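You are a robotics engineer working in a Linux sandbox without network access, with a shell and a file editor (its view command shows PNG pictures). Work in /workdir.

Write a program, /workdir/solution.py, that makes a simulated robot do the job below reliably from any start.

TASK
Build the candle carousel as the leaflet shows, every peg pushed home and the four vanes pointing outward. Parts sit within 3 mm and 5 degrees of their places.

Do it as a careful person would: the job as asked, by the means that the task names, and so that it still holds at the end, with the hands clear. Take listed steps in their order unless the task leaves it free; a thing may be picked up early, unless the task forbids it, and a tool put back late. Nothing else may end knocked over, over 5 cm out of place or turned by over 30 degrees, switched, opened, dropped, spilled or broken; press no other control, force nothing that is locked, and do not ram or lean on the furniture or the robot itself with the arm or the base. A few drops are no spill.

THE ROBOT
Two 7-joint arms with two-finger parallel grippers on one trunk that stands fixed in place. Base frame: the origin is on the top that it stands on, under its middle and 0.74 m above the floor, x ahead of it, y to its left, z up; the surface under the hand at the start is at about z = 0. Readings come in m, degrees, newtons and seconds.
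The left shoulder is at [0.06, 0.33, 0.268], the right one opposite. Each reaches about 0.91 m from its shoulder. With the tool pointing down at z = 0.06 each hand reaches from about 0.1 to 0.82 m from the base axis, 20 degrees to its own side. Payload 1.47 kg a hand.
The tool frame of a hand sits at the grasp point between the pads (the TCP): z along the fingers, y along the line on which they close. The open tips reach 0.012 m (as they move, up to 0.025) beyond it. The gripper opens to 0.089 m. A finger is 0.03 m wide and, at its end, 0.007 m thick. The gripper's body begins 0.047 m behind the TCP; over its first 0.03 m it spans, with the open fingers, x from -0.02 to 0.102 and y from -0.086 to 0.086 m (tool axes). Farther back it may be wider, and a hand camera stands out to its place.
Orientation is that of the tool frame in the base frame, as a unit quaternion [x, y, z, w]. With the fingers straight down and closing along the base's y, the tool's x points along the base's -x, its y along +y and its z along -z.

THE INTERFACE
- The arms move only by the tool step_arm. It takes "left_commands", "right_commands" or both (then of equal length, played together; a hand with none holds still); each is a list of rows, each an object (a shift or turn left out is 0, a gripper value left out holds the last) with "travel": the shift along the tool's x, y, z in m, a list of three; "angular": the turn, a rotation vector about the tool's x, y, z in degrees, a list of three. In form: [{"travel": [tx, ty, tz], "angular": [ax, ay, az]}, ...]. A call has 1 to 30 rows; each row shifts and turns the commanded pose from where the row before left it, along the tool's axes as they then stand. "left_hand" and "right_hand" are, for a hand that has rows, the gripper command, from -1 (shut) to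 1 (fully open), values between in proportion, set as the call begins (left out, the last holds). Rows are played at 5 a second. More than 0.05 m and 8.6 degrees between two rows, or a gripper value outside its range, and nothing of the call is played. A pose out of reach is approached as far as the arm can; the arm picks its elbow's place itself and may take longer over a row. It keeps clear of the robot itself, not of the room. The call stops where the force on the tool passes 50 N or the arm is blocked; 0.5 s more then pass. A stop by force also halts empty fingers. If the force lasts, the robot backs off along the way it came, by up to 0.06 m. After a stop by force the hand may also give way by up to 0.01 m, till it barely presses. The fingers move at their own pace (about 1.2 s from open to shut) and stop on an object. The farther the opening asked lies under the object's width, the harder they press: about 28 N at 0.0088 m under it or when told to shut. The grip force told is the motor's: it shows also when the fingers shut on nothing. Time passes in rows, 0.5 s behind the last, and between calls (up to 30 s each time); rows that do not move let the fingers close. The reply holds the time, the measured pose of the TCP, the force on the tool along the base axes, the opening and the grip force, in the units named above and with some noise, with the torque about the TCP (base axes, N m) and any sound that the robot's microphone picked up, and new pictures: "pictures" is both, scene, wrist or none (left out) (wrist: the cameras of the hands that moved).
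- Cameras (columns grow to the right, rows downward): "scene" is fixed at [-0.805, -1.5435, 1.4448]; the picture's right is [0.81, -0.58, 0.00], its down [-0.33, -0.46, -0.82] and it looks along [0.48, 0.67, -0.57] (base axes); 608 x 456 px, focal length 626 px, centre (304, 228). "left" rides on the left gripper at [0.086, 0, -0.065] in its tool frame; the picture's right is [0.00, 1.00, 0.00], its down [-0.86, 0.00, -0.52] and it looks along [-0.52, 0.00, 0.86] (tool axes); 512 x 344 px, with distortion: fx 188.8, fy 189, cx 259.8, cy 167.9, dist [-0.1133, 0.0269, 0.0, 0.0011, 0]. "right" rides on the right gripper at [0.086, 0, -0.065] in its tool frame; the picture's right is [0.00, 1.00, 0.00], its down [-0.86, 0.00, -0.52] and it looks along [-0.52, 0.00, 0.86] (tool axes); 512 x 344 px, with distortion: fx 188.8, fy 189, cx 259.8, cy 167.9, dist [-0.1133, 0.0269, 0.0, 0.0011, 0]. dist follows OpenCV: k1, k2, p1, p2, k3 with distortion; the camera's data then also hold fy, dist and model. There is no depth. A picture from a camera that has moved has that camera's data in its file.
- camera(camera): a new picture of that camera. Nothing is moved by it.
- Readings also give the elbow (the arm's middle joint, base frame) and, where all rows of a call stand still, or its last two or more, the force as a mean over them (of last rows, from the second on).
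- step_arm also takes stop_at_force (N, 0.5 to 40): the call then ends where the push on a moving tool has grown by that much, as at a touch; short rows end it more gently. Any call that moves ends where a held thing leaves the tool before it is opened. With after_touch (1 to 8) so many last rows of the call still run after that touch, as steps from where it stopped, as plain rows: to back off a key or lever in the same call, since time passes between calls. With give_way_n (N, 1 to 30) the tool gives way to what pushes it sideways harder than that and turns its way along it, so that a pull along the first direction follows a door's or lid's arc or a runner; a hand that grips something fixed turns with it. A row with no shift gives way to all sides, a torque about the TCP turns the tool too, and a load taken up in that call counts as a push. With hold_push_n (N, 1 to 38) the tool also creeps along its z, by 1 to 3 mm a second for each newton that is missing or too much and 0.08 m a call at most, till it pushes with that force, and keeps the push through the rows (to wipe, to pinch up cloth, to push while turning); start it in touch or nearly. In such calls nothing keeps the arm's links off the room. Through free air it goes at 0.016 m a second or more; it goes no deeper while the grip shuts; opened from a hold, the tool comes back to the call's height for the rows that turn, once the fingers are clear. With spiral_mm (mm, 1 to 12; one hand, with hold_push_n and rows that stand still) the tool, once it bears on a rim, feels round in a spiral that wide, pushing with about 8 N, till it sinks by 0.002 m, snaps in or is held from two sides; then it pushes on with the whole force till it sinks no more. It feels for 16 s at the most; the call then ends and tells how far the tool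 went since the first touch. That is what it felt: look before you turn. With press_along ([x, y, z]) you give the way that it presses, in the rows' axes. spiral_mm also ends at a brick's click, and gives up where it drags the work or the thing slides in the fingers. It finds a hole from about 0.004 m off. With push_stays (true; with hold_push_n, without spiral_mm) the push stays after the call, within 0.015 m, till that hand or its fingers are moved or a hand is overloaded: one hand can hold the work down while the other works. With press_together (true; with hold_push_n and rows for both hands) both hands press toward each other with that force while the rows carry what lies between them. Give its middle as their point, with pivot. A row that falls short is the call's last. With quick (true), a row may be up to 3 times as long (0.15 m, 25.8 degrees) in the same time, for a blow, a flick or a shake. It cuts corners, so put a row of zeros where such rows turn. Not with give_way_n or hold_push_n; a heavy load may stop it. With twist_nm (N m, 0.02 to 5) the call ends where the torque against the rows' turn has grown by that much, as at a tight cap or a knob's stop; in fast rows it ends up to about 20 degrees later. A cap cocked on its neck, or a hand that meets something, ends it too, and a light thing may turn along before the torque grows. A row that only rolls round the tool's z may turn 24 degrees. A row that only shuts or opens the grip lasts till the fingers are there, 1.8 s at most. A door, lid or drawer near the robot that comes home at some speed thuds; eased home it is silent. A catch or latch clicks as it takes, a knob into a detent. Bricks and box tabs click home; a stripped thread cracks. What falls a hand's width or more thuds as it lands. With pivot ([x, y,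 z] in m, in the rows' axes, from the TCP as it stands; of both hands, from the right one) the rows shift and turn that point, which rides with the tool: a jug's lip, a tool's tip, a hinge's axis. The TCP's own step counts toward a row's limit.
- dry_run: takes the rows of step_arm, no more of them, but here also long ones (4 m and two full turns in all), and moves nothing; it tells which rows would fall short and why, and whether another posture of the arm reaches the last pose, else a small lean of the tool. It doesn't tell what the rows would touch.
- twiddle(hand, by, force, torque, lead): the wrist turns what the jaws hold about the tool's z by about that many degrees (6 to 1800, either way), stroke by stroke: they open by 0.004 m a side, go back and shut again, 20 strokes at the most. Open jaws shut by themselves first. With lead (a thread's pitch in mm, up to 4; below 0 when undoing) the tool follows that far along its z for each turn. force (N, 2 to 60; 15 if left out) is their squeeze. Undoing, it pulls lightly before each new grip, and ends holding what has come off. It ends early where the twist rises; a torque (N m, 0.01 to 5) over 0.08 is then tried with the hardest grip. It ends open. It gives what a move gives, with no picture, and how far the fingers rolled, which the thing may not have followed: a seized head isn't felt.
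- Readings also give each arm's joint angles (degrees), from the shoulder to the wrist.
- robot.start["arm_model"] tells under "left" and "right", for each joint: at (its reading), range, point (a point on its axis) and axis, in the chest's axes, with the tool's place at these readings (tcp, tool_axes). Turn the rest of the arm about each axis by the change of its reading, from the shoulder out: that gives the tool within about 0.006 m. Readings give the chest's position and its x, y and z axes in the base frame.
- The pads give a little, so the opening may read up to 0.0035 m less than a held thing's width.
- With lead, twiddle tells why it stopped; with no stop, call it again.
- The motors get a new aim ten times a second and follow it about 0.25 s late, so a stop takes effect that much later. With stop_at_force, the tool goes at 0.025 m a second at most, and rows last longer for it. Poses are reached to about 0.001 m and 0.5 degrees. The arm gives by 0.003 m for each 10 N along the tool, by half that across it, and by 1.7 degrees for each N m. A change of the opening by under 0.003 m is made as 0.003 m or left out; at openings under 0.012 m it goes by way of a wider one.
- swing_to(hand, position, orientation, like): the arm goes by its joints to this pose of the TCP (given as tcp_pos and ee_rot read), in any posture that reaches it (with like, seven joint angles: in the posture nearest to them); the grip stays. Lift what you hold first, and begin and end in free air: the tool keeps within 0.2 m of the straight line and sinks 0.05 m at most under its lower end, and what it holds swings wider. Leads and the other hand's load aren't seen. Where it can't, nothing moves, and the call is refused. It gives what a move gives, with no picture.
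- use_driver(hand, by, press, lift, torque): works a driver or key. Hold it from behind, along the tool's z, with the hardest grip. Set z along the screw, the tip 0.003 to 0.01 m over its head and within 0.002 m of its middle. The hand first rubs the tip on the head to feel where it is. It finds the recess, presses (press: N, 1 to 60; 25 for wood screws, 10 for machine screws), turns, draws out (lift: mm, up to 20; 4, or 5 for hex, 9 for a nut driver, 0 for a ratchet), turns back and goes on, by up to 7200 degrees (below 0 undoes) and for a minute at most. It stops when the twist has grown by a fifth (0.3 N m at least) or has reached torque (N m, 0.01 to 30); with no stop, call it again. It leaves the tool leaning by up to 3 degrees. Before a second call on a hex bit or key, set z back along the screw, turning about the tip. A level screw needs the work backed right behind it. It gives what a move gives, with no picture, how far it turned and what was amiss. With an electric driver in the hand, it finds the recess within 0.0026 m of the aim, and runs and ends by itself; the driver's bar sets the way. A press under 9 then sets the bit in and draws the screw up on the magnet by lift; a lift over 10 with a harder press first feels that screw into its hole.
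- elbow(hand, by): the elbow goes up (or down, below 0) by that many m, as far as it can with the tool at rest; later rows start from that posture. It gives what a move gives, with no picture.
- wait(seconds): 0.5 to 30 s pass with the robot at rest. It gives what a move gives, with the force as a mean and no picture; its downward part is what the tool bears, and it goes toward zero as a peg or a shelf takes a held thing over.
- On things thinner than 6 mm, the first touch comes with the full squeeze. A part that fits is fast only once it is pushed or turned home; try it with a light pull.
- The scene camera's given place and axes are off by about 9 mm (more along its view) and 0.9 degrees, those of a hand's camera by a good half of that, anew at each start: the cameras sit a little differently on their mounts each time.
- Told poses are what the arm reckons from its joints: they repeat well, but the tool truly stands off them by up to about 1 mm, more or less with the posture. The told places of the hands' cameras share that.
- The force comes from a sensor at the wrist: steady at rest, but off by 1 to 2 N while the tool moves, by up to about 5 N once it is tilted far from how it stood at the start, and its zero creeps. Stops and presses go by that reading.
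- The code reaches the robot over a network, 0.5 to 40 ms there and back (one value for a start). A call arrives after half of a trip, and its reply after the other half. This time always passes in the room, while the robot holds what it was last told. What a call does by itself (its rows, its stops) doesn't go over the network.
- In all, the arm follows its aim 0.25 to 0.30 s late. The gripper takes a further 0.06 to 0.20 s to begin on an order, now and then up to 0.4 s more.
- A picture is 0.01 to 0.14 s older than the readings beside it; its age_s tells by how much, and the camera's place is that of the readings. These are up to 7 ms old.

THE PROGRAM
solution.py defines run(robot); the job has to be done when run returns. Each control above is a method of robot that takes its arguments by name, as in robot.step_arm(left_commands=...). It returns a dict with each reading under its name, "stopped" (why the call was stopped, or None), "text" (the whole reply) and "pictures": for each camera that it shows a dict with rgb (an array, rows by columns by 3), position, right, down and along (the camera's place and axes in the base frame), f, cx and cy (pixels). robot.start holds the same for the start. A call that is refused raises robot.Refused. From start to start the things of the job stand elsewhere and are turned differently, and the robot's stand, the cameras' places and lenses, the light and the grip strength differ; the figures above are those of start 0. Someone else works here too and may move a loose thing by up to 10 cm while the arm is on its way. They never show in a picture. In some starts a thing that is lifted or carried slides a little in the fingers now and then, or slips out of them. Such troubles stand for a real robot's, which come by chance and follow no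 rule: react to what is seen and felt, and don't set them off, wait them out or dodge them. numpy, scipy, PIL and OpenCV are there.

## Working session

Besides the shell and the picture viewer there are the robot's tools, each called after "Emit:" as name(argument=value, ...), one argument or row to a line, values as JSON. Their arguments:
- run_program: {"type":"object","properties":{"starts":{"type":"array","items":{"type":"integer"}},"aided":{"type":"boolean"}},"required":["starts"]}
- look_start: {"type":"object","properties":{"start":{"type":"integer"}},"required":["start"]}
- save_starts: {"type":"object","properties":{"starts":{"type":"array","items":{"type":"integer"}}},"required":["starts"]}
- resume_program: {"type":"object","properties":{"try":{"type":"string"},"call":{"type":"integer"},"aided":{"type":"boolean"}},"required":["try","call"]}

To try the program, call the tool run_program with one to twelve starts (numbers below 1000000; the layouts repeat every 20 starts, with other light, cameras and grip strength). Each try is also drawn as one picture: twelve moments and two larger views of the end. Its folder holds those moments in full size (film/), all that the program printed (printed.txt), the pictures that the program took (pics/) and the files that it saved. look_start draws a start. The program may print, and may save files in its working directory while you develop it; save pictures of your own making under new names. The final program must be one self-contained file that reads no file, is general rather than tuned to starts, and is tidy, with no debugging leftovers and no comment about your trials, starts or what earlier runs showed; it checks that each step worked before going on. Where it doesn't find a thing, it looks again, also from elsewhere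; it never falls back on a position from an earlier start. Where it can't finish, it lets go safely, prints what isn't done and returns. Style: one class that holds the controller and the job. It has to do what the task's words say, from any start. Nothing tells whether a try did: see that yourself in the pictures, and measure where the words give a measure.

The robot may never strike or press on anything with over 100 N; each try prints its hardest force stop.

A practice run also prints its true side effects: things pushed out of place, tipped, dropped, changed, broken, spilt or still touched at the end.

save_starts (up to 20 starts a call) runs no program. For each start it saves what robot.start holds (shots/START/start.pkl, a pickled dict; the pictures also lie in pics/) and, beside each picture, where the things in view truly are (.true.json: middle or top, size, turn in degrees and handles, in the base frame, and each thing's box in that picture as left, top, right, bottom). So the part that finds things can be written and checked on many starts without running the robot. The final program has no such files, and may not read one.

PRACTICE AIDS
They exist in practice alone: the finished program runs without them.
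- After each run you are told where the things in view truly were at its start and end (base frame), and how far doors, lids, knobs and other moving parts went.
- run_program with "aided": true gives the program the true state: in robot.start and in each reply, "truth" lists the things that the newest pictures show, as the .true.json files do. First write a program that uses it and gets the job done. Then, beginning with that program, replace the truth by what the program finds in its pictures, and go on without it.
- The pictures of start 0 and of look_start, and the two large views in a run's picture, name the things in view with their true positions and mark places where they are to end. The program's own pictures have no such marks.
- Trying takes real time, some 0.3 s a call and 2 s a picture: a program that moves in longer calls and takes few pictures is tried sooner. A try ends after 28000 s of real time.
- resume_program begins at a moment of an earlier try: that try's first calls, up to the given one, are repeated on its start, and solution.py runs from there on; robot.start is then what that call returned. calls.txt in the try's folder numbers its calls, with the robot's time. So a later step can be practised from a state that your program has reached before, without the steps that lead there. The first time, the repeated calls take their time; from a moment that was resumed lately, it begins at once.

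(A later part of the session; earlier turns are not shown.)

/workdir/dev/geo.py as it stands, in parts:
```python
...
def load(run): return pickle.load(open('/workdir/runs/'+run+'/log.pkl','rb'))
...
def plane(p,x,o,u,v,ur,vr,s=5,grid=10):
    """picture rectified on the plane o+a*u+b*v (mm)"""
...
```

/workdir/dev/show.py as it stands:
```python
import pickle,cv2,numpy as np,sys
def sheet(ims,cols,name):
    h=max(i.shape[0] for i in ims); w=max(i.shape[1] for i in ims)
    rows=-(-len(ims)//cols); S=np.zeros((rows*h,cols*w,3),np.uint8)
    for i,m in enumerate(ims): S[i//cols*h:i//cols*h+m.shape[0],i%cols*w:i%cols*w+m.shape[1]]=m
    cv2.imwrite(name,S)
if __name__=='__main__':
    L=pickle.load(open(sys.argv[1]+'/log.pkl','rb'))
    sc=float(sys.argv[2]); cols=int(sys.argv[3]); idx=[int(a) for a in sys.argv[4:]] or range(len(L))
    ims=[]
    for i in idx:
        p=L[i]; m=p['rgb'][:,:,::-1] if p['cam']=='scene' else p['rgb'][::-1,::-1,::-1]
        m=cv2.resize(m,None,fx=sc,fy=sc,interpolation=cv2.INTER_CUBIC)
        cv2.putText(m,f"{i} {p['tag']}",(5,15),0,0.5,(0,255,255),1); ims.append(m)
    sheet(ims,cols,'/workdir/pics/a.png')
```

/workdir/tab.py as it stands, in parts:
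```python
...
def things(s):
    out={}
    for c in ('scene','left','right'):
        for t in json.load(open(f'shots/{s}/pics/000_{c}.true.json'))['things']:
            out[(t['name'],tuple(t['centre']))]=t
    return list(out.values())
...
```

View /workdir/pics/a.png

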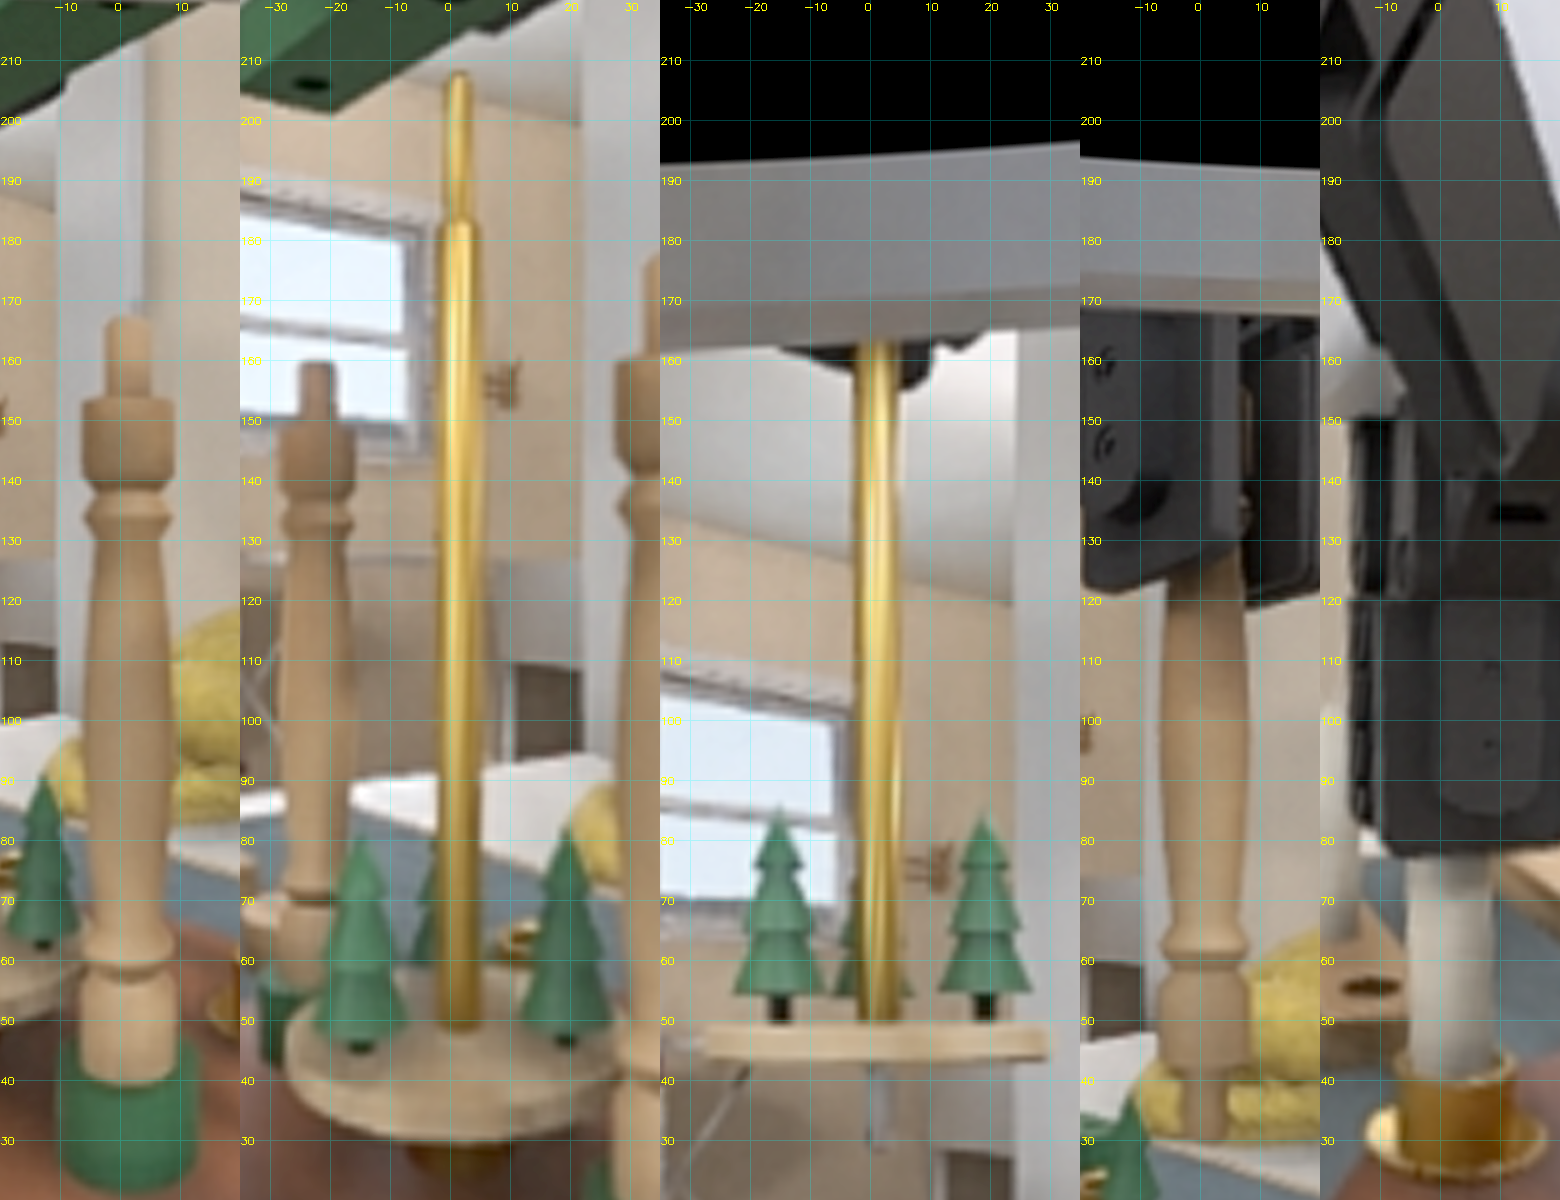

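```bash
cd /workdir/dev; python3 - <<'E'
from geo import *
x=[8.6,.25,-6.8,.1,.05,.6]; xl=[5.4,2.9,7.2,.27,-.2,-.07]
L5=load('005_start5');L6=load('006_start5');L7=load('007_start5');L8=load('008_start5')
a=plane(L5[0],x,[340,25,27],[0,-1,0],[1,0,0],(-345,345),(-160,160),2.2,20)
b=plane(L8[13],x,[340,25,27],[0,-1,0],[1,0,0],(150,250),(-110,140),2.8,10)
c=plane(L5[10],x,[134,-174,2],[0,-1,0],[1,0,0],(-50,50),(-60,60),5.8,10)
d=plane(L5[7],x,[340,25,27],[0,-1,0],[1,0,0],(-310,-100),(-90,60),3,10)
S=np.zeros((1410,1520,3),np.uint8)
for m,(r,k) in((a,(0,0)),(b,(705,0)),(c,(705,285)),(d,(705,870))): S[r:r+m.shape[0],k:k+m.shape[1]]=m
cv2.imwrite('../pics/a.png',S)
E
```

```text
(no output)
```

View /workdir/pics/a.png

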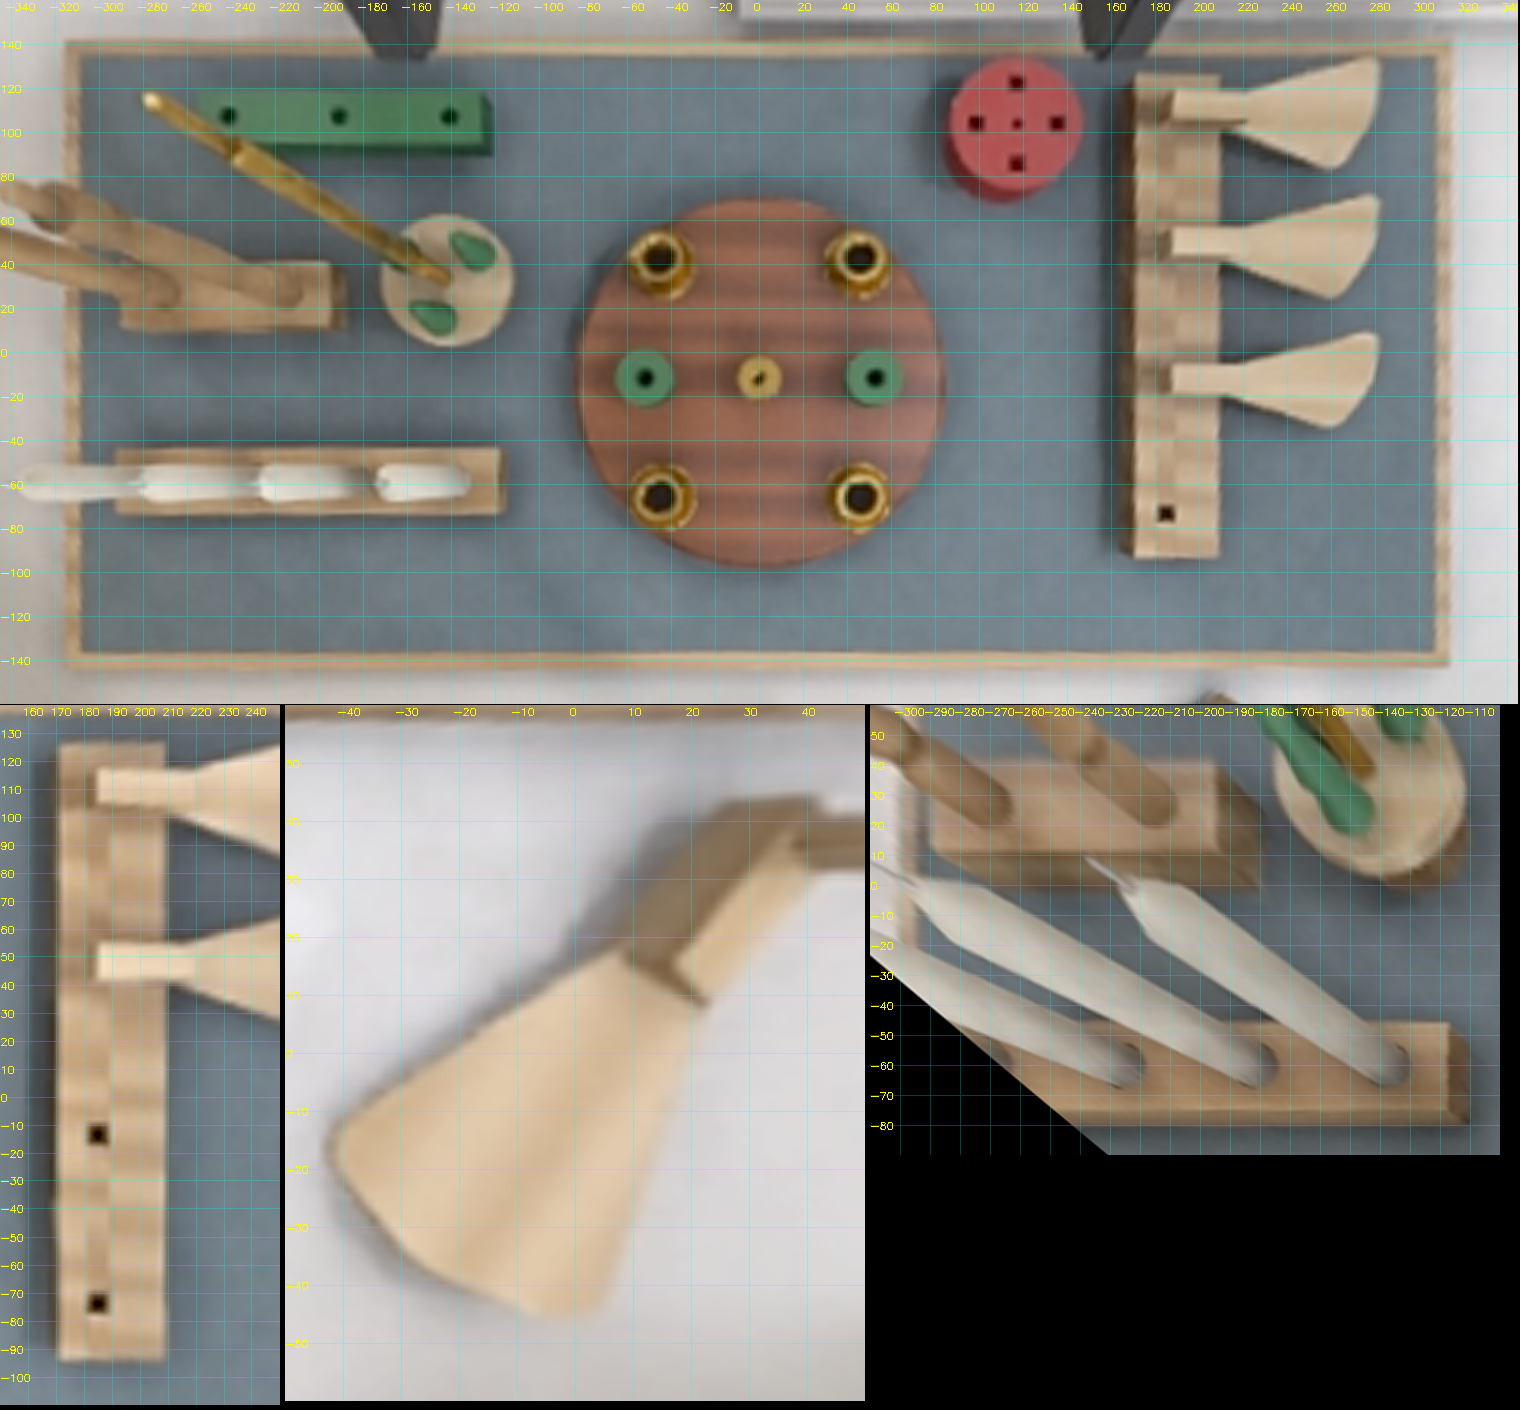

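```bash
mkdir -p /workdir/src; cd /workdir/src; cat > a_head.py <<'E'
"""Builds the candle carousel with the two hand cameras and the wrist force sensors.

Every part is a small model of convex solids.  A model is found in the pictures by colour and
then fitted to their edges; the same fit calibrates the cameras and measures how a part sits
in the fingers.  Lengths are in millimetres, angles in degrees, poses are 4 x 4 matrices.
"""
import itertools
from types import SimpleNamespace as Record

import cv2
import numpy as np
from scipy import ndimage
from scipy.spatial import ConvexHull
from scipy.spatial.transform import Rotation


# ------------------------------------------------------------------ poses

def shift(x=0.0, y=0.0, z=0.0):
    pose = np.eye(4)
    pose[:3, 3] = x, y, z
    return pose


def turn(axis, degrees):
    """Rotation about 'x', 'y', 'z' or about a unit vector."""
    if isinstance(axis, str):
        axis = np.eye(3)["xyz".index(axis)]
    pose = np.eye(4)
    pose[:3, :3] = cv2.Rodrigues(np.radians(degrees) * np.asarray(axis, float))[0]
    return pose


def from_twist(twist):
    """Pose from a shift and a rotation vector."""
    pose = turn(twist[3:], 1.0)
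    pose[:3, 3] = twist[:3]
    return pose


def to_twist(pose):
    return np.r_[pose[:3, 3], Rotation.from_matrix(pose[:3, :3]).as_rotvec(degrees=True)]


def inverse(pose):
    result = np.eye(4)
    result[:3, :3] = pose[:3, :3].T
    result[:3, 3] = -pose[:3, :3].T @ pose[:3, 3]
    return result


def carry(pose, points):
    return np.asarray(points, float) @ pose[:3, :3].T + pose[:3, 3]


def unit(vectors):
    return vectors / np.maximum(np.linalg.norm(vectors, axis=-1, keepdims=True), 1e-9)


def heading(vector):
    return np.degrees(np.arctan2(vector[1], vector[0]))


def wrap(angle, period=360.0):
    return (angle + period / 2) % period - period / 2


def lean(pose):
    """Angle between a pose's z axis and the vertical."""
    return np.degrees(np.arccos(np.clip(pose[2, 2], -1, 1)))


E
cat > b_model.py <<'E'
# ------------------------------------------------------------------ models

UNKNOWN, TABLE, FELT, WOOD, BROWN, GREEN, RED, BRASS, WAX, HOLE, STEEL, HAND = range(12)
SPACING = 1.5


def turned(profile, stuff, at=(0, 0)):
    """Cones about an upright axis through the (radius, height) pairs of a profile."""
    return [Record(cone=(*at, z0, z1, r0, r1), stuff=stuff)
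            for (r0, z0), (r1, z1) in zip(profile, profile[1:]) if z1 > z0]


def disc(radius, low, high, stuff, at=(0, 0)):
    return turned([(radius, low), (radius, high)], stuff, at)


def block(xs, ys, zs, stuff):
    return [Record(corners=np.array(list(itertools.product(xs, ys, zs)), float), stuff=stuff)]


def round_hole(radius, z, at=(0, 0)):
    return disc(radius, z - 0.03, z + 0.03, HOLE, at)


def square_hole(half, z, at):
    return block((at[0] - half, at[0] + half), (at[1] - half, at[1] + half), (z - 0.03, z + 0.03), HOLE)


def faces_and_edges(corners):
    hull = ConvexHull(corners)
    edges = {tuple(sorted(np.delete(face, k)))
             for i, face in enumerate(hull.simplices) for k, j in enumerate(hull.neighbors[i])
             if hull.equations[i, :3] @ hull.equations[j, :3] < 0.9999}
    return np.unique(hull.equations.round(6), axis=0), sorted(edges)


def model(*groups, spacing=SPACING):
    """Joins solids into a model with samples along all lines that can show as edges."""
    solids = [solid for group in groups for solid in group]
    cones = [solid for solid in solids if hasattr(solid, "cone")]
    flats = [solid for solid in solids if hasattr(solid, "corners")]
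    points, tangents, flanks, planes, balls, rims = [], [], [], [], [], set()

    def stations(length):
        count = max(1, round(length / spacing))
        return (np.arange(count) + 0.5) / count

    for solid in cones:
        x, y, z0, z1, r0, r1 = solid.cone
        balls.append([x, y, (z0 + z1) / 2, np.hypot(max(r0, r1), (z1 - z0) / 2)])
        thin = z1 - z0 < 0.1
        for radius, z in ((r0, z0), (r1, z1))[thin:]:
            if radius > 1 and (x, y, radius, z) not in rims:
                rims.add((x, y, radius, z))
                angle = 2 * np.pi * stations(2 * np.pi * radius)
                cos, sin = np.cos(angle), np.sin(angle)
                points.append(np.c_[x + radius * cos, y + radius * sin, z + 0 * cos])
                tangents.append(np.c_[-sin, cos, 0 * cos])
        if not thin:
            flanks += [(x, y, z0 + s * (z1 - z0), r0 + s * (r1 - r0), (r1 - r0) / (z1 - z0))
                       for s in stations(z1 - z0)]
    for solid in flats:
        faces, edges = faces_and_edges(solid.corners)
        planes.append(faces)
        middle = solid.corners.mean(0)
        balls.append([*middle, np.linalg.norm(solid.corners - middle, axis=1).max()])
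        for a, b in (solid.corners[list(edge)] for edge in edges):
            if np.linalg.norm(b - a) > 1:
                along = stations(np.linalg.norm(b - a))[:, None]
                points.append(a + along * (b - a))
                tangents.append(unit(b - a) + 0 * along)
    points = np.vstack(points)
    middle = (points.min(0) + points.max(0)) / 2
    return Record(cones=[solid.cone for solid in cones], planes=planes, balls=np.array(balls),
                  stuff=[solid.stuff for solid in cones + flats], points=points,
                  tangents=np.vstack(tangents), flanks=np.array(flanks).reshape(-1, 5), middle=middle,
                  radius=np.linalg.norm(points - middle, axis=1).max() + 2)


def hit_cone(cone, eye, rays):
    """Depths at which rays enter a cone, and the normals there."""
    x, y, z0, z1, r0, r1 = cone
    slope = (r1 - r0) / (z1 - z0)
    ex, ey, radius = eye[0] - x, eye[1] - y, r0 + slope * (eye[2] - z0)
    a = rays[:, 0] ** 2 + rays[:, 1] ** 2 - (slope * rays[:, 2]) ** 2
    b = ex * rays[:, 0] + ey * rays[:, 1] - slope * radius * rays[:, 2]
    with np.errstate(all="ignore"):
        side = (-b - np.sqrt(b * b - a * (ex * ex + ey * ey - radius * radius))) / a
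        height = eye[2] + side * rays[:, 2]
        side = np.where((height >= z0) & (height <= z1) & (side > 0), side, np.inf)
        down = rays[:, 2] < 0
        cap = (np.where(down, z1, z0) - eye[2]) / rays[:, 2]
        on_cap = np.hypot(ex + cap * rays[:, 0], ey + cap * rays[:, 1]) <= np.where(down, r1, r0)
        cap = np.where(on_cap & (cap > 0), cap, np.inf)
    depth = np.minimum(side, cap)
    reach = np.where(np.isfinite(depth), depth, 0)[:, None]
    normal = unit(np.c_[unit([ex, ey] + reach * rays[:, :2]), np.full(len(rays), -slope)])
    normal[cap < side] = np.outer(np.where(down, 1, -1), [0, 0, 1])[cap < side]
    return depth, normal


def hit_planes(planes, eye, rays):
    """Depths at which rays enter a convex solid with flat faces, and the normals there."""
    rate = rays @ planes[:, :3].T
    rate[np.abs(rate) < 1e-12] = 1e-12
    depth = -(planes[:, :3] @ eye + planes[:, 3]) / rate
    entry = np.where(rate < 0, depth, -np.inf)
    near, far = entry.max(1), np.where(rate > 0, depth, np.inf).min(1)
    return np.where((near <= far) & (near > 0), near, np.inf), planes[entry.argmax(1), :3]


def cast(placed, rays):
    """What rays from a camera meet first; placed holds (model, pose in the camera's frame)."""
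    hit = Record(depth=np.full(len(rays), np.inf), owner=np.full(len(rays), -1),
                 stuff=np.full(len(rays), UNKNOWN), normal=np.zeros((len(rays), 3)))

    def through(ball, radius, directions):
        return np.flatnonzero(directions @ ball > np.sqrt(ball @ ball - radius ** 2)
                              if ball @ ball > radius ** 2 else np.ones(len(directions), bool))

    for owner, (shape, pose) in enumerate(placed):
        close = through(carry(pose, shape.middle), shape.radius, rays)
        if not len(close):
            continue
        eye, local = inverse(pose)[:3, 3], rays[close] @ pose[:3, :3]
        for k, solid in enumerate(shape.cones + shape.planes):
            some = through(shape.balls[k, :3] - eye, shape.balls[k, 3], local)
            if len(some):
                depth, normal = (hit_cone if k < len(shape.cones) else hit_planes)(solid, eye, local[some])
                first = depth < hit.depth[close[some]]
                index = close[some[first]]
                hit.depth[index], hit.owner[index], hit.stuff[index] = depth[first], owner, shape.stuff[k]
                hit.normal[index] = normal[first] @ pose[:3, :3].T
    return hit


def outline(shape, eye):
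    """Edge samples of a model with the outlines that its cones show to an eye."""
    x, y, z, radius, slope = shape.flanks.T
    away = np.hypot(eye[0] - x, eye[1] - y)
    cos = (radius + slope * (eye[2] - z)) / np.maximum(away, 1e-6)
    seen = np.abs(cos) < 1
    points, tangents = [shape.points], [shape.tangents]
    for side in (-1, 1):
        angle = np.arctan2(eye[1] - y, eye[0] - x) + side * np.arccos(np.clip(cos, -1, 1))
        points.append(np.c_[x + radius * np.cos(angle), y + radius * np.sin(angle), z][seen])
        tangents.append(unit(np.c_[slope * np.cos(angle), slope * np.sin(angle), 1 + 0 * z])[seen])
    return np.vstack(points), np.vstack(tangents)


E
cat > d_see.py <<'E'
# ------------------------------------------------------------------ pictures

def project(view, points):
    """Pixels of points in the camera's frame; far outside the picture for those out of view."""
    fx, fy, cx, cy, k1, k2, p1, p2, k3 = view.lens
    depth = np.maximum(points[..., 2], 1e-3)
    a, b = np.clip(points[..., 0] / depth, -4, 4), np.clip(points[..., 1] / depth, -4, 4)
    r = a * a + b * b
    gain = 1 + r * (k1 + r * (k2 + r * k3))
    pixels = np.stack([fx * (a * gain + 2 * p1 * a * b + p2 * (r + 2 * a * a)) + cx,
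                       fy * (b * gain + p1 * (r + 2 * b * b) + 2 * p2 * a * b) + cy], -1)
    pixels[points[..., 2] < 5] = -1e4
    return pixels


def within(view, pixels, border=2):
    height, width = view.image.shape[:2]
    return ((pixels > border) & (pixels < [width - 1 - border, height - 1 - border])).all(-1)


def sample(image, pixels, how=cv2.INTER_LINEAR):
    """Values of an image at an array of pixels."""
    flat = pixels.reshape(-1, 2).astype(np.float32)
    padded = np.resize(flat, (len(flat) // 1024 + 1, 1024, 2))
    values = cv2.remap(image, padded, None, how, borderMode=cv2.BORDER_REPLICATE)
    return values.reshape(-1, *image.shape[2:])[:len(flat)].reshape(*pixels.shape[:-1], *image.shape[2:])


def camera_pose(view):
    return view.tool @ view.slack @ view.camera.mount


def in_camera(view, thing):
    """Pose of a thing in a view's camera frame; a held thing's pose is kept in the tool's frame."""
    return inverse(view.camera.mount if thing.held else camera_pose(view)) @ thing.pose


def staged(view, things):
    return [(thing.model, in_camera(view, thing)) for thing in things] + \
           [(shape, inverse(view.camera.mount) @ pose) for shape, pose in hand_solids(view.opening)]


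def visible_edges(view, things, owner, most=900):
    """Edge samples of things[owner] that a view shows, with the stuff on their two sides."""
    placed = staged(view, things)
    shape, pose = placed[owner]
    local, tangents = outline(shape, inverse(pose)[:3, 3])
    points, tangents = carry(pose, local), tangents @ pose[:3, :3].T
    pixels = project(view, points)
    pitch = np.linalg.norm(project(view, points + SPACING * tangents) - pixels, axis=1)
    keep = np.flatnonzero(within(view, pixels, 4) & (pitch > 0.2))
    keep = keep[cast(placed, unit(points[keep])).depth > np.linalg.norm(points[keep], axis=1) - 0.5]
    points, tangents = points[keep], tangents[keep]
    reach = np.linalg.norm(points, axis=1)
    across = unit(np.cross(tangents, points)) * (points[:, 2:] ** 2 / reach[:, None] / view.lens[0])
    a, b, wide_a, wide_b = (cast(placed, unit(points + k * across)) for k in (-0.4, 0.4, -2.0, 2.0))
    step = np.abs(np.minimum(a.depth, 1e4) - np.minimum(b.depth, 1e4)) > 6
    crease = (a.normal * b.normal).sum(1) < 0.6
    good = ((a.owner == owner) | (b.owner == owner)) & ((a.stuff != b.stuff) | step | crease)
    for side in (wide_a, wide_b):
        good &= (side.stuff != HAND) | (side.depth > reach + 3)
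    good &= (a.stuff == wide_a.stuff) & (b.stuff == wide_b.stuff)
    weight = np.minimum(pitch[keep] / 2, 1) * np.where(a.stuff != b.stuff, 1, np.where(step, 0.4, 0.2))
    good = np.flatnonzero(good)
    stride = len(good) // most + 1
    good = good[::stride]
    return Record(points=local[keep[good]], tangents=tangents[good] @ pose[:3, :3],
                  across=across[good] @ pose[:3, :3], weight=np.minimum(weight[good] * stride, 1),
                  sides=np.c_[a.stuff, b.stuff][good], own=np.c_[a.owner, b.owner][good] == owner)


def edge_frames(view, pose, edges):
    """Camera points, pixels and picture normals of edge samples at a pose."""
    points = carry(pose, edges.points)
    pixels = project(view, points)
    along = unit(project(view, points + 0.1 * edges.tangents @ pose[:3, :3].T) - pixels)
    normals = np.c_[-along[:, 1], along[:, 0]]
    across = project(view, points + edges.across @ pose[:3, :3].T) - pixels
    return points, pixels, normals * np.sign((normals * across).sum(1))[:, None]


def find_edges(view, pixels, normals, edges, reach):
    """Offset along each normal to the best step between the expected colours, and its quality."""
    offsets = np.arange(-np.ceil(reach) - 2, np.ceil(reach) + 2.1, 0.5)
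    line = pixels[:, None] + offsets[:, None] * normals[:, None]
    along = np.c_[-normals[:, 1], normals[:, 0]][:, None]
    profile = sum(sample(view.image, line + k * along, cv2.INTER_CUBIC) for k in (-0.8, 0, 0.8)) / 3
    change = (profile[:, 4:-2] - profile[:, 2:-4]) / (profile[:, 3:-3].mean(2, keepdims=True) + 0.15)
    grey = change.mean(2)
    strength = np.sqrt(grey ** 2 + 4 * ((change - grey[..., None]) ** 2).mean(2))
    before, here, after = strength[:, :-2], strength[:, 1:-1], strength[:, 2:]
    offsets = offsets[4:-4]
    quality = ((here >= before) & (here > after)) * here ** 2 / (here ** 2 + 0.05 ** 2)
    if view.looks is not None:
        rows = np.arange(len(pixels))
        looks = sample(view.looks, line, cv2.INTER_NEAREST)
        first, second = (looks[rows, :, edges.sides[:, k]] for k in (0, 1))
        match = (0.1 + 0.9 * first[:, :-8]) * (0.1 + 0.9 * second[:, 8:])
        swapped = np.maximum(first[:, 8:] - first[:, :-8], 0) * edges.own[:, :1] + \
            np.maximum(second[:, :-8] - second[:, 8:], 0) * edges.own[:, 1:]
        quality *= np.sqrt(match) * np.maximum(1 - swapped, 0.05)
    rank = quality * here ** 0.3 * np.exp(-(offsets / reach) ** 2)
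    best = np.arange(len(pixels)), rank.argmax(1)
    bend = np.minimum(before[best] - 2 * here[best] + after[best], -1e-9)
    return offsets[best[1]] + 0.25 * np.clip((before[best] - after[best]) / bend, -1, 1), quality[best]


def fit(views, things, free, reaches=(4, 2.5, 1.5), cameras=(), slack=None):
    """Moves the things in free (and the mounts of cameras) till their edges lie on the pictures'.

    A free thing is drawn toward its prior pose with the spreads that it carries (along and about
    its own axes, or the parent's where it is upright).  Each gets a score: the share of its
    visible edges that was found.
    """
    slots = [(thing, "pose", thing.prior, thing.spread) for thing in free]
    slots += [(camera, "mount", MOUNT, MOUNT_SPREAD) for camera in cameras]
    slots += [(view, "slack", np.eye(4), slack) for view in views if slack is not None]
    column = {id(slot[0]): 6 * k for k, slot in enumerate(slots)}
    stiffness = np.concatenate([np.asarray(slot[3], float) ** -2 for slot in slots])
    owners = [k for k, thing in enumerate(things) if id(thing) in column]
    for reach in reaches:
        pairs = [(view, things[k], visible_edges(view, things, k)) for view in views for k in owners]
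        pairs = [pair for pair in pairs if len(pair[2].points) > 3]
        for _ in range(2):
            marks = []
            for view, thing, edges in pairs:
                _, pixels, normals = edge_frames(view, in_camera(view, thing), edges)
                offset, quality = find_edges(view, pixels, normals, edges, reach)
                marks.append((pixels + offset[:, None] * normals, normals, quality))
            for softness in (reach / 2, reach / 3):
                hessian = np.diag(stiffness)
                pull = -stiffness * np.concatenate([to_twist(inverse(prior) @ getattr(holder, key))
                                                    for holder, key, prior, _ in slots])
                tally = {id(thing): np.zeros(2) for thing in free}
                for (view, thing, edges), (targets, normals, quality) in zip(pairs, marks):
                    pose = in_camera(view, thing)
                    points = carry(pose, edges.points)
                    pixels = project(view, points)
                    error = ((targets - pixels) * normals).sum(1)
                    slope = np.stack([((project(view, points + 0.01 * axis) - pixels) * normals).sum(1) / 0.01
                                      for axis in np.eye(3)], 1)
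                    frames = [(thing, pose, 1), (view.camera, np.eye(4), -1)]
                    frames += [] if thing.held else [(view, inverse(view.camera.mount), -1)]
                    frames = [frame for frame in frames if id(frame[0]) in column]
                    jacobian = np.hstack([sign * np.c_[slope @ frame[:3, :3], np.radians(
                        np.cross(points - frame[:3, 3], slope) @ frame[:3, :3])] for _, frame, sign in frames])
                    index = np.concatenate([column[id(frame[0])] + np.arange(6) for frame in frames])
                    weight = edges.weight * quality / (1 + (error / softness) ** 2) ** 2
                    hessian[np.ix_(index, index)] += jacobian.T @ (jacobian * weight[:, None])
                    pull[index] += jacobian.T @ (weight * error)
                    tally[id(thing)] += edges.weight @ (quality / (1 + (error / 0.9) ** 4)), edges.weight.sum()
                move = np.linalg.solve(hessian, pull).reshape(-1, 6)
                for (holder, key, _, _), twist in zip(slots, move):
                    setattr(holder, key, getattr(holder, key) @ from_twist(twist))
    for thing in free:
        found, thing.shown = tally[id(thing)]
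        thing.score = found / max(thing.shown, 10)


E
cat > ../dev/lab.py <<'E'
import os; os.environ['OMP_NUM_THREADS']='1'; os.environ['OPENBLAS_NUM_THREADS']='1'
import pickle,glob,time,json,sys
for f in sorted(glob.glob('/workdir/src/[a-f]*.py')): exec(compile(open(f).read(),f,'exec'))
from show import sheet
np.set_printoptions(precision=2,suppress=True,linewidth=170)
def load(run): return pickle.load(open('/workdir/runs/'+run+'/log.pkl','rb'))
def camrec(x=None):
    m=MOUNT.copy()
    if x is not None: m=shift(*x[:3])@m@from_twist(np.r_[0,0,0,x[3:]])
    return Record(mount=m)
def raw_view(p,cam):
    u,_,v=np.linalg.svd(np.array([p['right'],p['down'],p['along']]).T); T=np.eye(4); T[:3,:3]=u@v; T[:3,3]=np.array(p['position'])*1000
    return Record(image=p['rgb'].astype(np.float32)/255,rgb=p['rgb'],lens=(p['f'],p['fy'],p['cx'],p['cy'],*p['dist']),tool=T@inverse(MOUNT),slack=np.eye(4),camera=cam,opening=1000*p.get('width',.089),looks=None)
def th(m,pose,spread=(5,5,.01,.01,.01,5),held=False): return Record(model=m,pose=pose,prior=pose.copy(),spread=spread,held=held)
COL=[(128,128,128),(255,255,255),(255,128,0),(0,255,255),(255,0,255),(0,255,0),(0,0,255),(0,200,255),(255,255,0),(255,0,128),(200,200,200),(50,50,50)]
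def overlay(view,things,s=3,box=None,only=None,flip=True):
    m=cv2.resize(view.rgb[:,:,::-1],None,fx=s,fy=s,interpolation=cv2.INTER_CUBIC); allp=[]
    for k,t in enumerate(things):
        if only is not None and not any(t is o for o in only): continue
        e=visible_edges(view,things,k,5000)
        if not len(e.points): continue
        px=project(view,carry(in_camera(view,t),e.points)); allp.append(px)
        for p,w in zip(px,e.sides): cv2.circle(m,tuple(np.int32(((p+.5)*s-.5)*16)),12,(0,255,255) if w[0]!=w[1] else (255,0,255),-1,cv2.LINE_AA,4)
    if box=='auto' and allp:
        p=np.vstack(allp); box=(*np.maximum(p.min(0)-12,0),*(p.max(0)+12))
    if box is not None and box!='auto': b=np.int32(np.array(box)*s); m=m[b[1]:b[3],b[0]:b[2]]
    return m[::-1,::-1].copy() if flip else m
E
cat > c_parts.py <<'E'
# ------------------------------------------------------------------ the kit and the hand

MOUNT = shift(86, 0, -65) @ turn("y", -31.13) @ turn("z", 90)
MOUNT_SPREAD = (4, 4, 12, 0.7, 0.7, 0.7)


def finger_reach(opening):
    """How far the fingertips stand beyond the TCP."""
    return 25.0 - 13.0 * (max(opening, 0) / 89.0) ** 2.3


FINGER = model(block((-15.5, 15.5), (0, 8), (-18, 0.5), HAND), block((-15.5, 15.5), (0, 14), (-48, -18), HAND),
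               block((-19, 19), (3, 25), (-62, -36), HAND), block((-19, 19), (15, 42), (-80, -46), HAND))
PALM = model(block((-38, 38), (-60, 60), (-120, -47), HAND))


def hand_solids(opening):
    tip = shift(0, opening / 2, finger_reach(opening))
    return [(FINGER, tip), (FINGER, turn("z", 180) @ tip), (PALM, np.eye(4))]


E
cat > ../dev/shapes.py <<'E'
from lab import *
G=dict(
base=dict(R=86,R2=83,zb=1,h1=12,h=16,sx=50,sr=12,sh=31,hr=4.3,br=8.5,bh=30,bhr=2.6,cx=43,cy=51,fr=14,fh=18,cr=10,ch=30,chr=7.6),
board=dict(X=150,Y=330,rim=7,h=12,vx0=-93,vx1=127,vy0=-208,vy1=-170,vh=26,hy=-183,hx=-75,hh=3.8,cx0=-74,cx1=-46,cy0=120,cy1=295,ch=26,chr=7.6,px0=11,px1=39,py0=197,py1=288,ph=27,phr=4.3,sr=18,sh=27,shr=2.6),
yoke=dict(X=64,Y=12,h=16,hx=50,hr=4.3,cr=4.4),
hub=dict(R=28.5,h=20,hx=18,hh=3.7,cr=2.8),
pillar=dict(pr=4,cr=8,c1=27,nr=5.5,n1=30.5,br=7.5,b1=33.5,mr=5.5,m1=37,yr=7.5,y1=64,m2=101,b2=104.5,n2=107.5,c2=111),
spindle=dict(pr=2,d0=16,d1=21,R=29,rr=4,sh=155,tr=2.5,tx=20,t0=26,t1=58,trr=7.5),
candle=dict(r=7,h=68,r2=2,h2=74),
vane=dict(x0=-4.5,x1=33,w=6,h=12,p=3.3,pl=13,roll=30,bz=6,t=1.2,rw=7,ax=80,aw=22.5,bx=85,bw=21.5,cx=90,cw=12,dx=92.5))
def build(n,g,**kw):
    g=Record(**g)
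    if n=='base':
        P=[turned([(g.R,g.zb),(g.R,g.h1),(g.R2,g.h)],BROWN),disc(g.br,g.h,g.bh,BRASS),round_hole(g.bhr,g.bh)]
        for s in(-1,1):
            P+=[disc(g.sr,g.h,g.sh,GREEN,(s*g.sx,0)),round_hole(g.hr,g.sh,(s*g.sx,0))]
            for t in(-1,1): a=(s*g.cx,t*g.cy); P+=[disc(g.fr,g.h,g.fh,BRASS,a),disc(g.cr,g.fh,g.ch,BRASS,a),round_hole(g.chr,g.ch,a)]
    if n=='board':
        P=[block((-g.X,g.X),(-g.Y,g.Y),(0,g.h-.05),WOOD),block((-g.X+g.rim,g.X-g.rim),(-g.Y+g.rim,g.Y-g.rim),(g.h-.1,g.h),FELT),
           block((g.vx0,g.vx1),(g.vy0,g.vy1),(g.h,g.vh),WOOD),block((g.cx0,g.cx1),(g.cy0,g.cy1),(g.h,g.ch),WOOD),block((g.px0,g.px1),(g.py0,g.py1),(g.h,g.ph),WOOD),disc(g.sr,g.h,g.sh,WOOD,(30,140)),round_hole(g.shr,g.sh,(30,140))]
        P+=[square_hole(g.hh,g.vh,(g.hx+60*i,g.hy)) for i in range(4)]+[round_hole(g.chr,g.ch,(-60,140+45*i)) for i in range(4)]+[round_hole(g.phr,g.ph,(25,215+55*i)) for i in range(2)]
    if n=='yoke': P=[block((-g.X,g.X),(-g.Y,g.Y),(0,g.h),GREEN),round_hole(g.cr,g.h),round_hole(g.hr,g.h,(g.hx,0)),round_hole(g.hr,g.h,(-g.hx,0))]
    if n=='hub': P=[disc(g.R,0,g.h,RED),round_hole(g.cr,g.h)]+[square_hole(g.hh,g.h,a) for a in((g.hx,0),(0,g.hx),(-g.hx,0),(0,-g.hx))]
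    if n=='pillar': P=[turned([(g.pr,0),(g.pr,14),(g.cr,14),(g.cr,g.c1),(g.nr,g.n1),(g.br,g.b1),(g.mr,g.m1),(g.yr,g.y1),(g.mr,g.m2),(g.br,g.b2),(g.nr,g.n2),(g.cr,g.c2),(g.cr,124),(g.pr,124),(g.pr,138)],WOOD)]
    if n=='spindle':
        P=[disc(g.pr,0,g.d0,STEEL),disc(g.R,g.d0,g.d1,WOOD),disc(g.rr,g.d1,g.sh,BRASS),disc(g.tr,g.sh,180,BRASS)]
        P+=[turned([(g.trr,g.t0),(0.5,g.t1)],GREEN,(g.tx*np.cos(a),g.tx*np.sin(a))) for a in np.radians([30,150,270])]
    if n=='candle': P=[turned([(g.r,0),(g.r,g.h),(g.r2,g.h2)],WAX)]
    if n=='vane':
        o=[(g.x1,g.rw),(g.ax,g.aw),(g.bx,g.bw),(g.cx,g.cw)]; o=o+[(g.dx,0)]+[(x,-y) for x,y in o[::-1]]
        c=carry(shift(z=g.bz)@turn('x',g.roll),[(x,y,z) for x,y in o for z in(-g.t,g.t)])
        P=[block((g.x0,g.x1),(-g.w,g.w),(0,g.h),WOOD),block((-g.p,g.p),(-g.p,g.p),(-g.pl,0),WOOD),[Record(corners=c,stuff=WOOD)]]
    return model(*P,**kw)
if os.path.exists('/workdir/dev/G.json'): 
    for k,v in json.load(open('/workdir/dev/G.json')).items(): G[k].update({a:b for a,b in v.items() if a in G[k]})
M={n:build(n,g) for n,g in G.items()}
def nominal(o=(340,25)):
    B=shift(*o,0); Z=turn('z',-90)
    T=dict(board=th(M['board'],B),base=th(M['base'],B@shift(-15,0,12)@Z),spindle=th(M['spindle'],B@shift(30,140,12)@Z,(2,2,1,1,1,30)),yoke=th(M['yoke'],B@shift(105,190,12)@Z),hub=th(M['hub'],B@shift(100,-115,12)@Z))
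    for i in range(2): T['pillar%d'%i]=th(M['pillar'],B@shift(25,215+55*i,13),(1,1,.01,1,1,.01))
    for i in range(4): T['candle%d'%i]=th(M['candle'],B@shift(-60,140+45*i,12),(1,1,.01,1,1,.01))
    for i in range(1,4): T['vane%d'%i]=th(M['vane'],B@shift(-75+60*i,-183,27)@Z@turn('y',3),(1,1,2,2,4,2))
    return T
E
cd ../dev; cat > t2.py <<'E'
from shapes import *
L=load('005_start5'); cam=camrec([8.6,.25,-6.8,.1,.05,.6]); V=[raw_view(L[i],cam) for i in range(11)]
T=nominal(); TT=list(T.values())
t=time.time(); fit(V,TT,[T['board'],T['base'],T['hub'],T['yoke']],cameras=[cam],reaches=(3,2)); print(time.time()-t,to_twist(inverse(MOUNT)@cam.mount))
for k in('board','base','hub','yoke'): print(k,to_twist(T[k].pose),T[k].score)
cv2.imwrite('../pics/a.png',overlay(V[7],TT))
E
timeout 200 python3 t2.py
```

```text
1.517451286315918 [ -0.03  -3.4  -12.16   0.11   0.14   0.45]
board [341.89  23.83   0.     0.01  -0.     0.22] 0.7781999246226458
base [326.49  24.89  12.    -0.    -0.   -89.91] 0.7187574755944307
hub [443.05 -90.79  12.    -0.    -0.   -89.7 ] 0.8374768904976567
yoke [446.92 216.71  12.     0.     0.   -89.66] 0.8056000671371882
```

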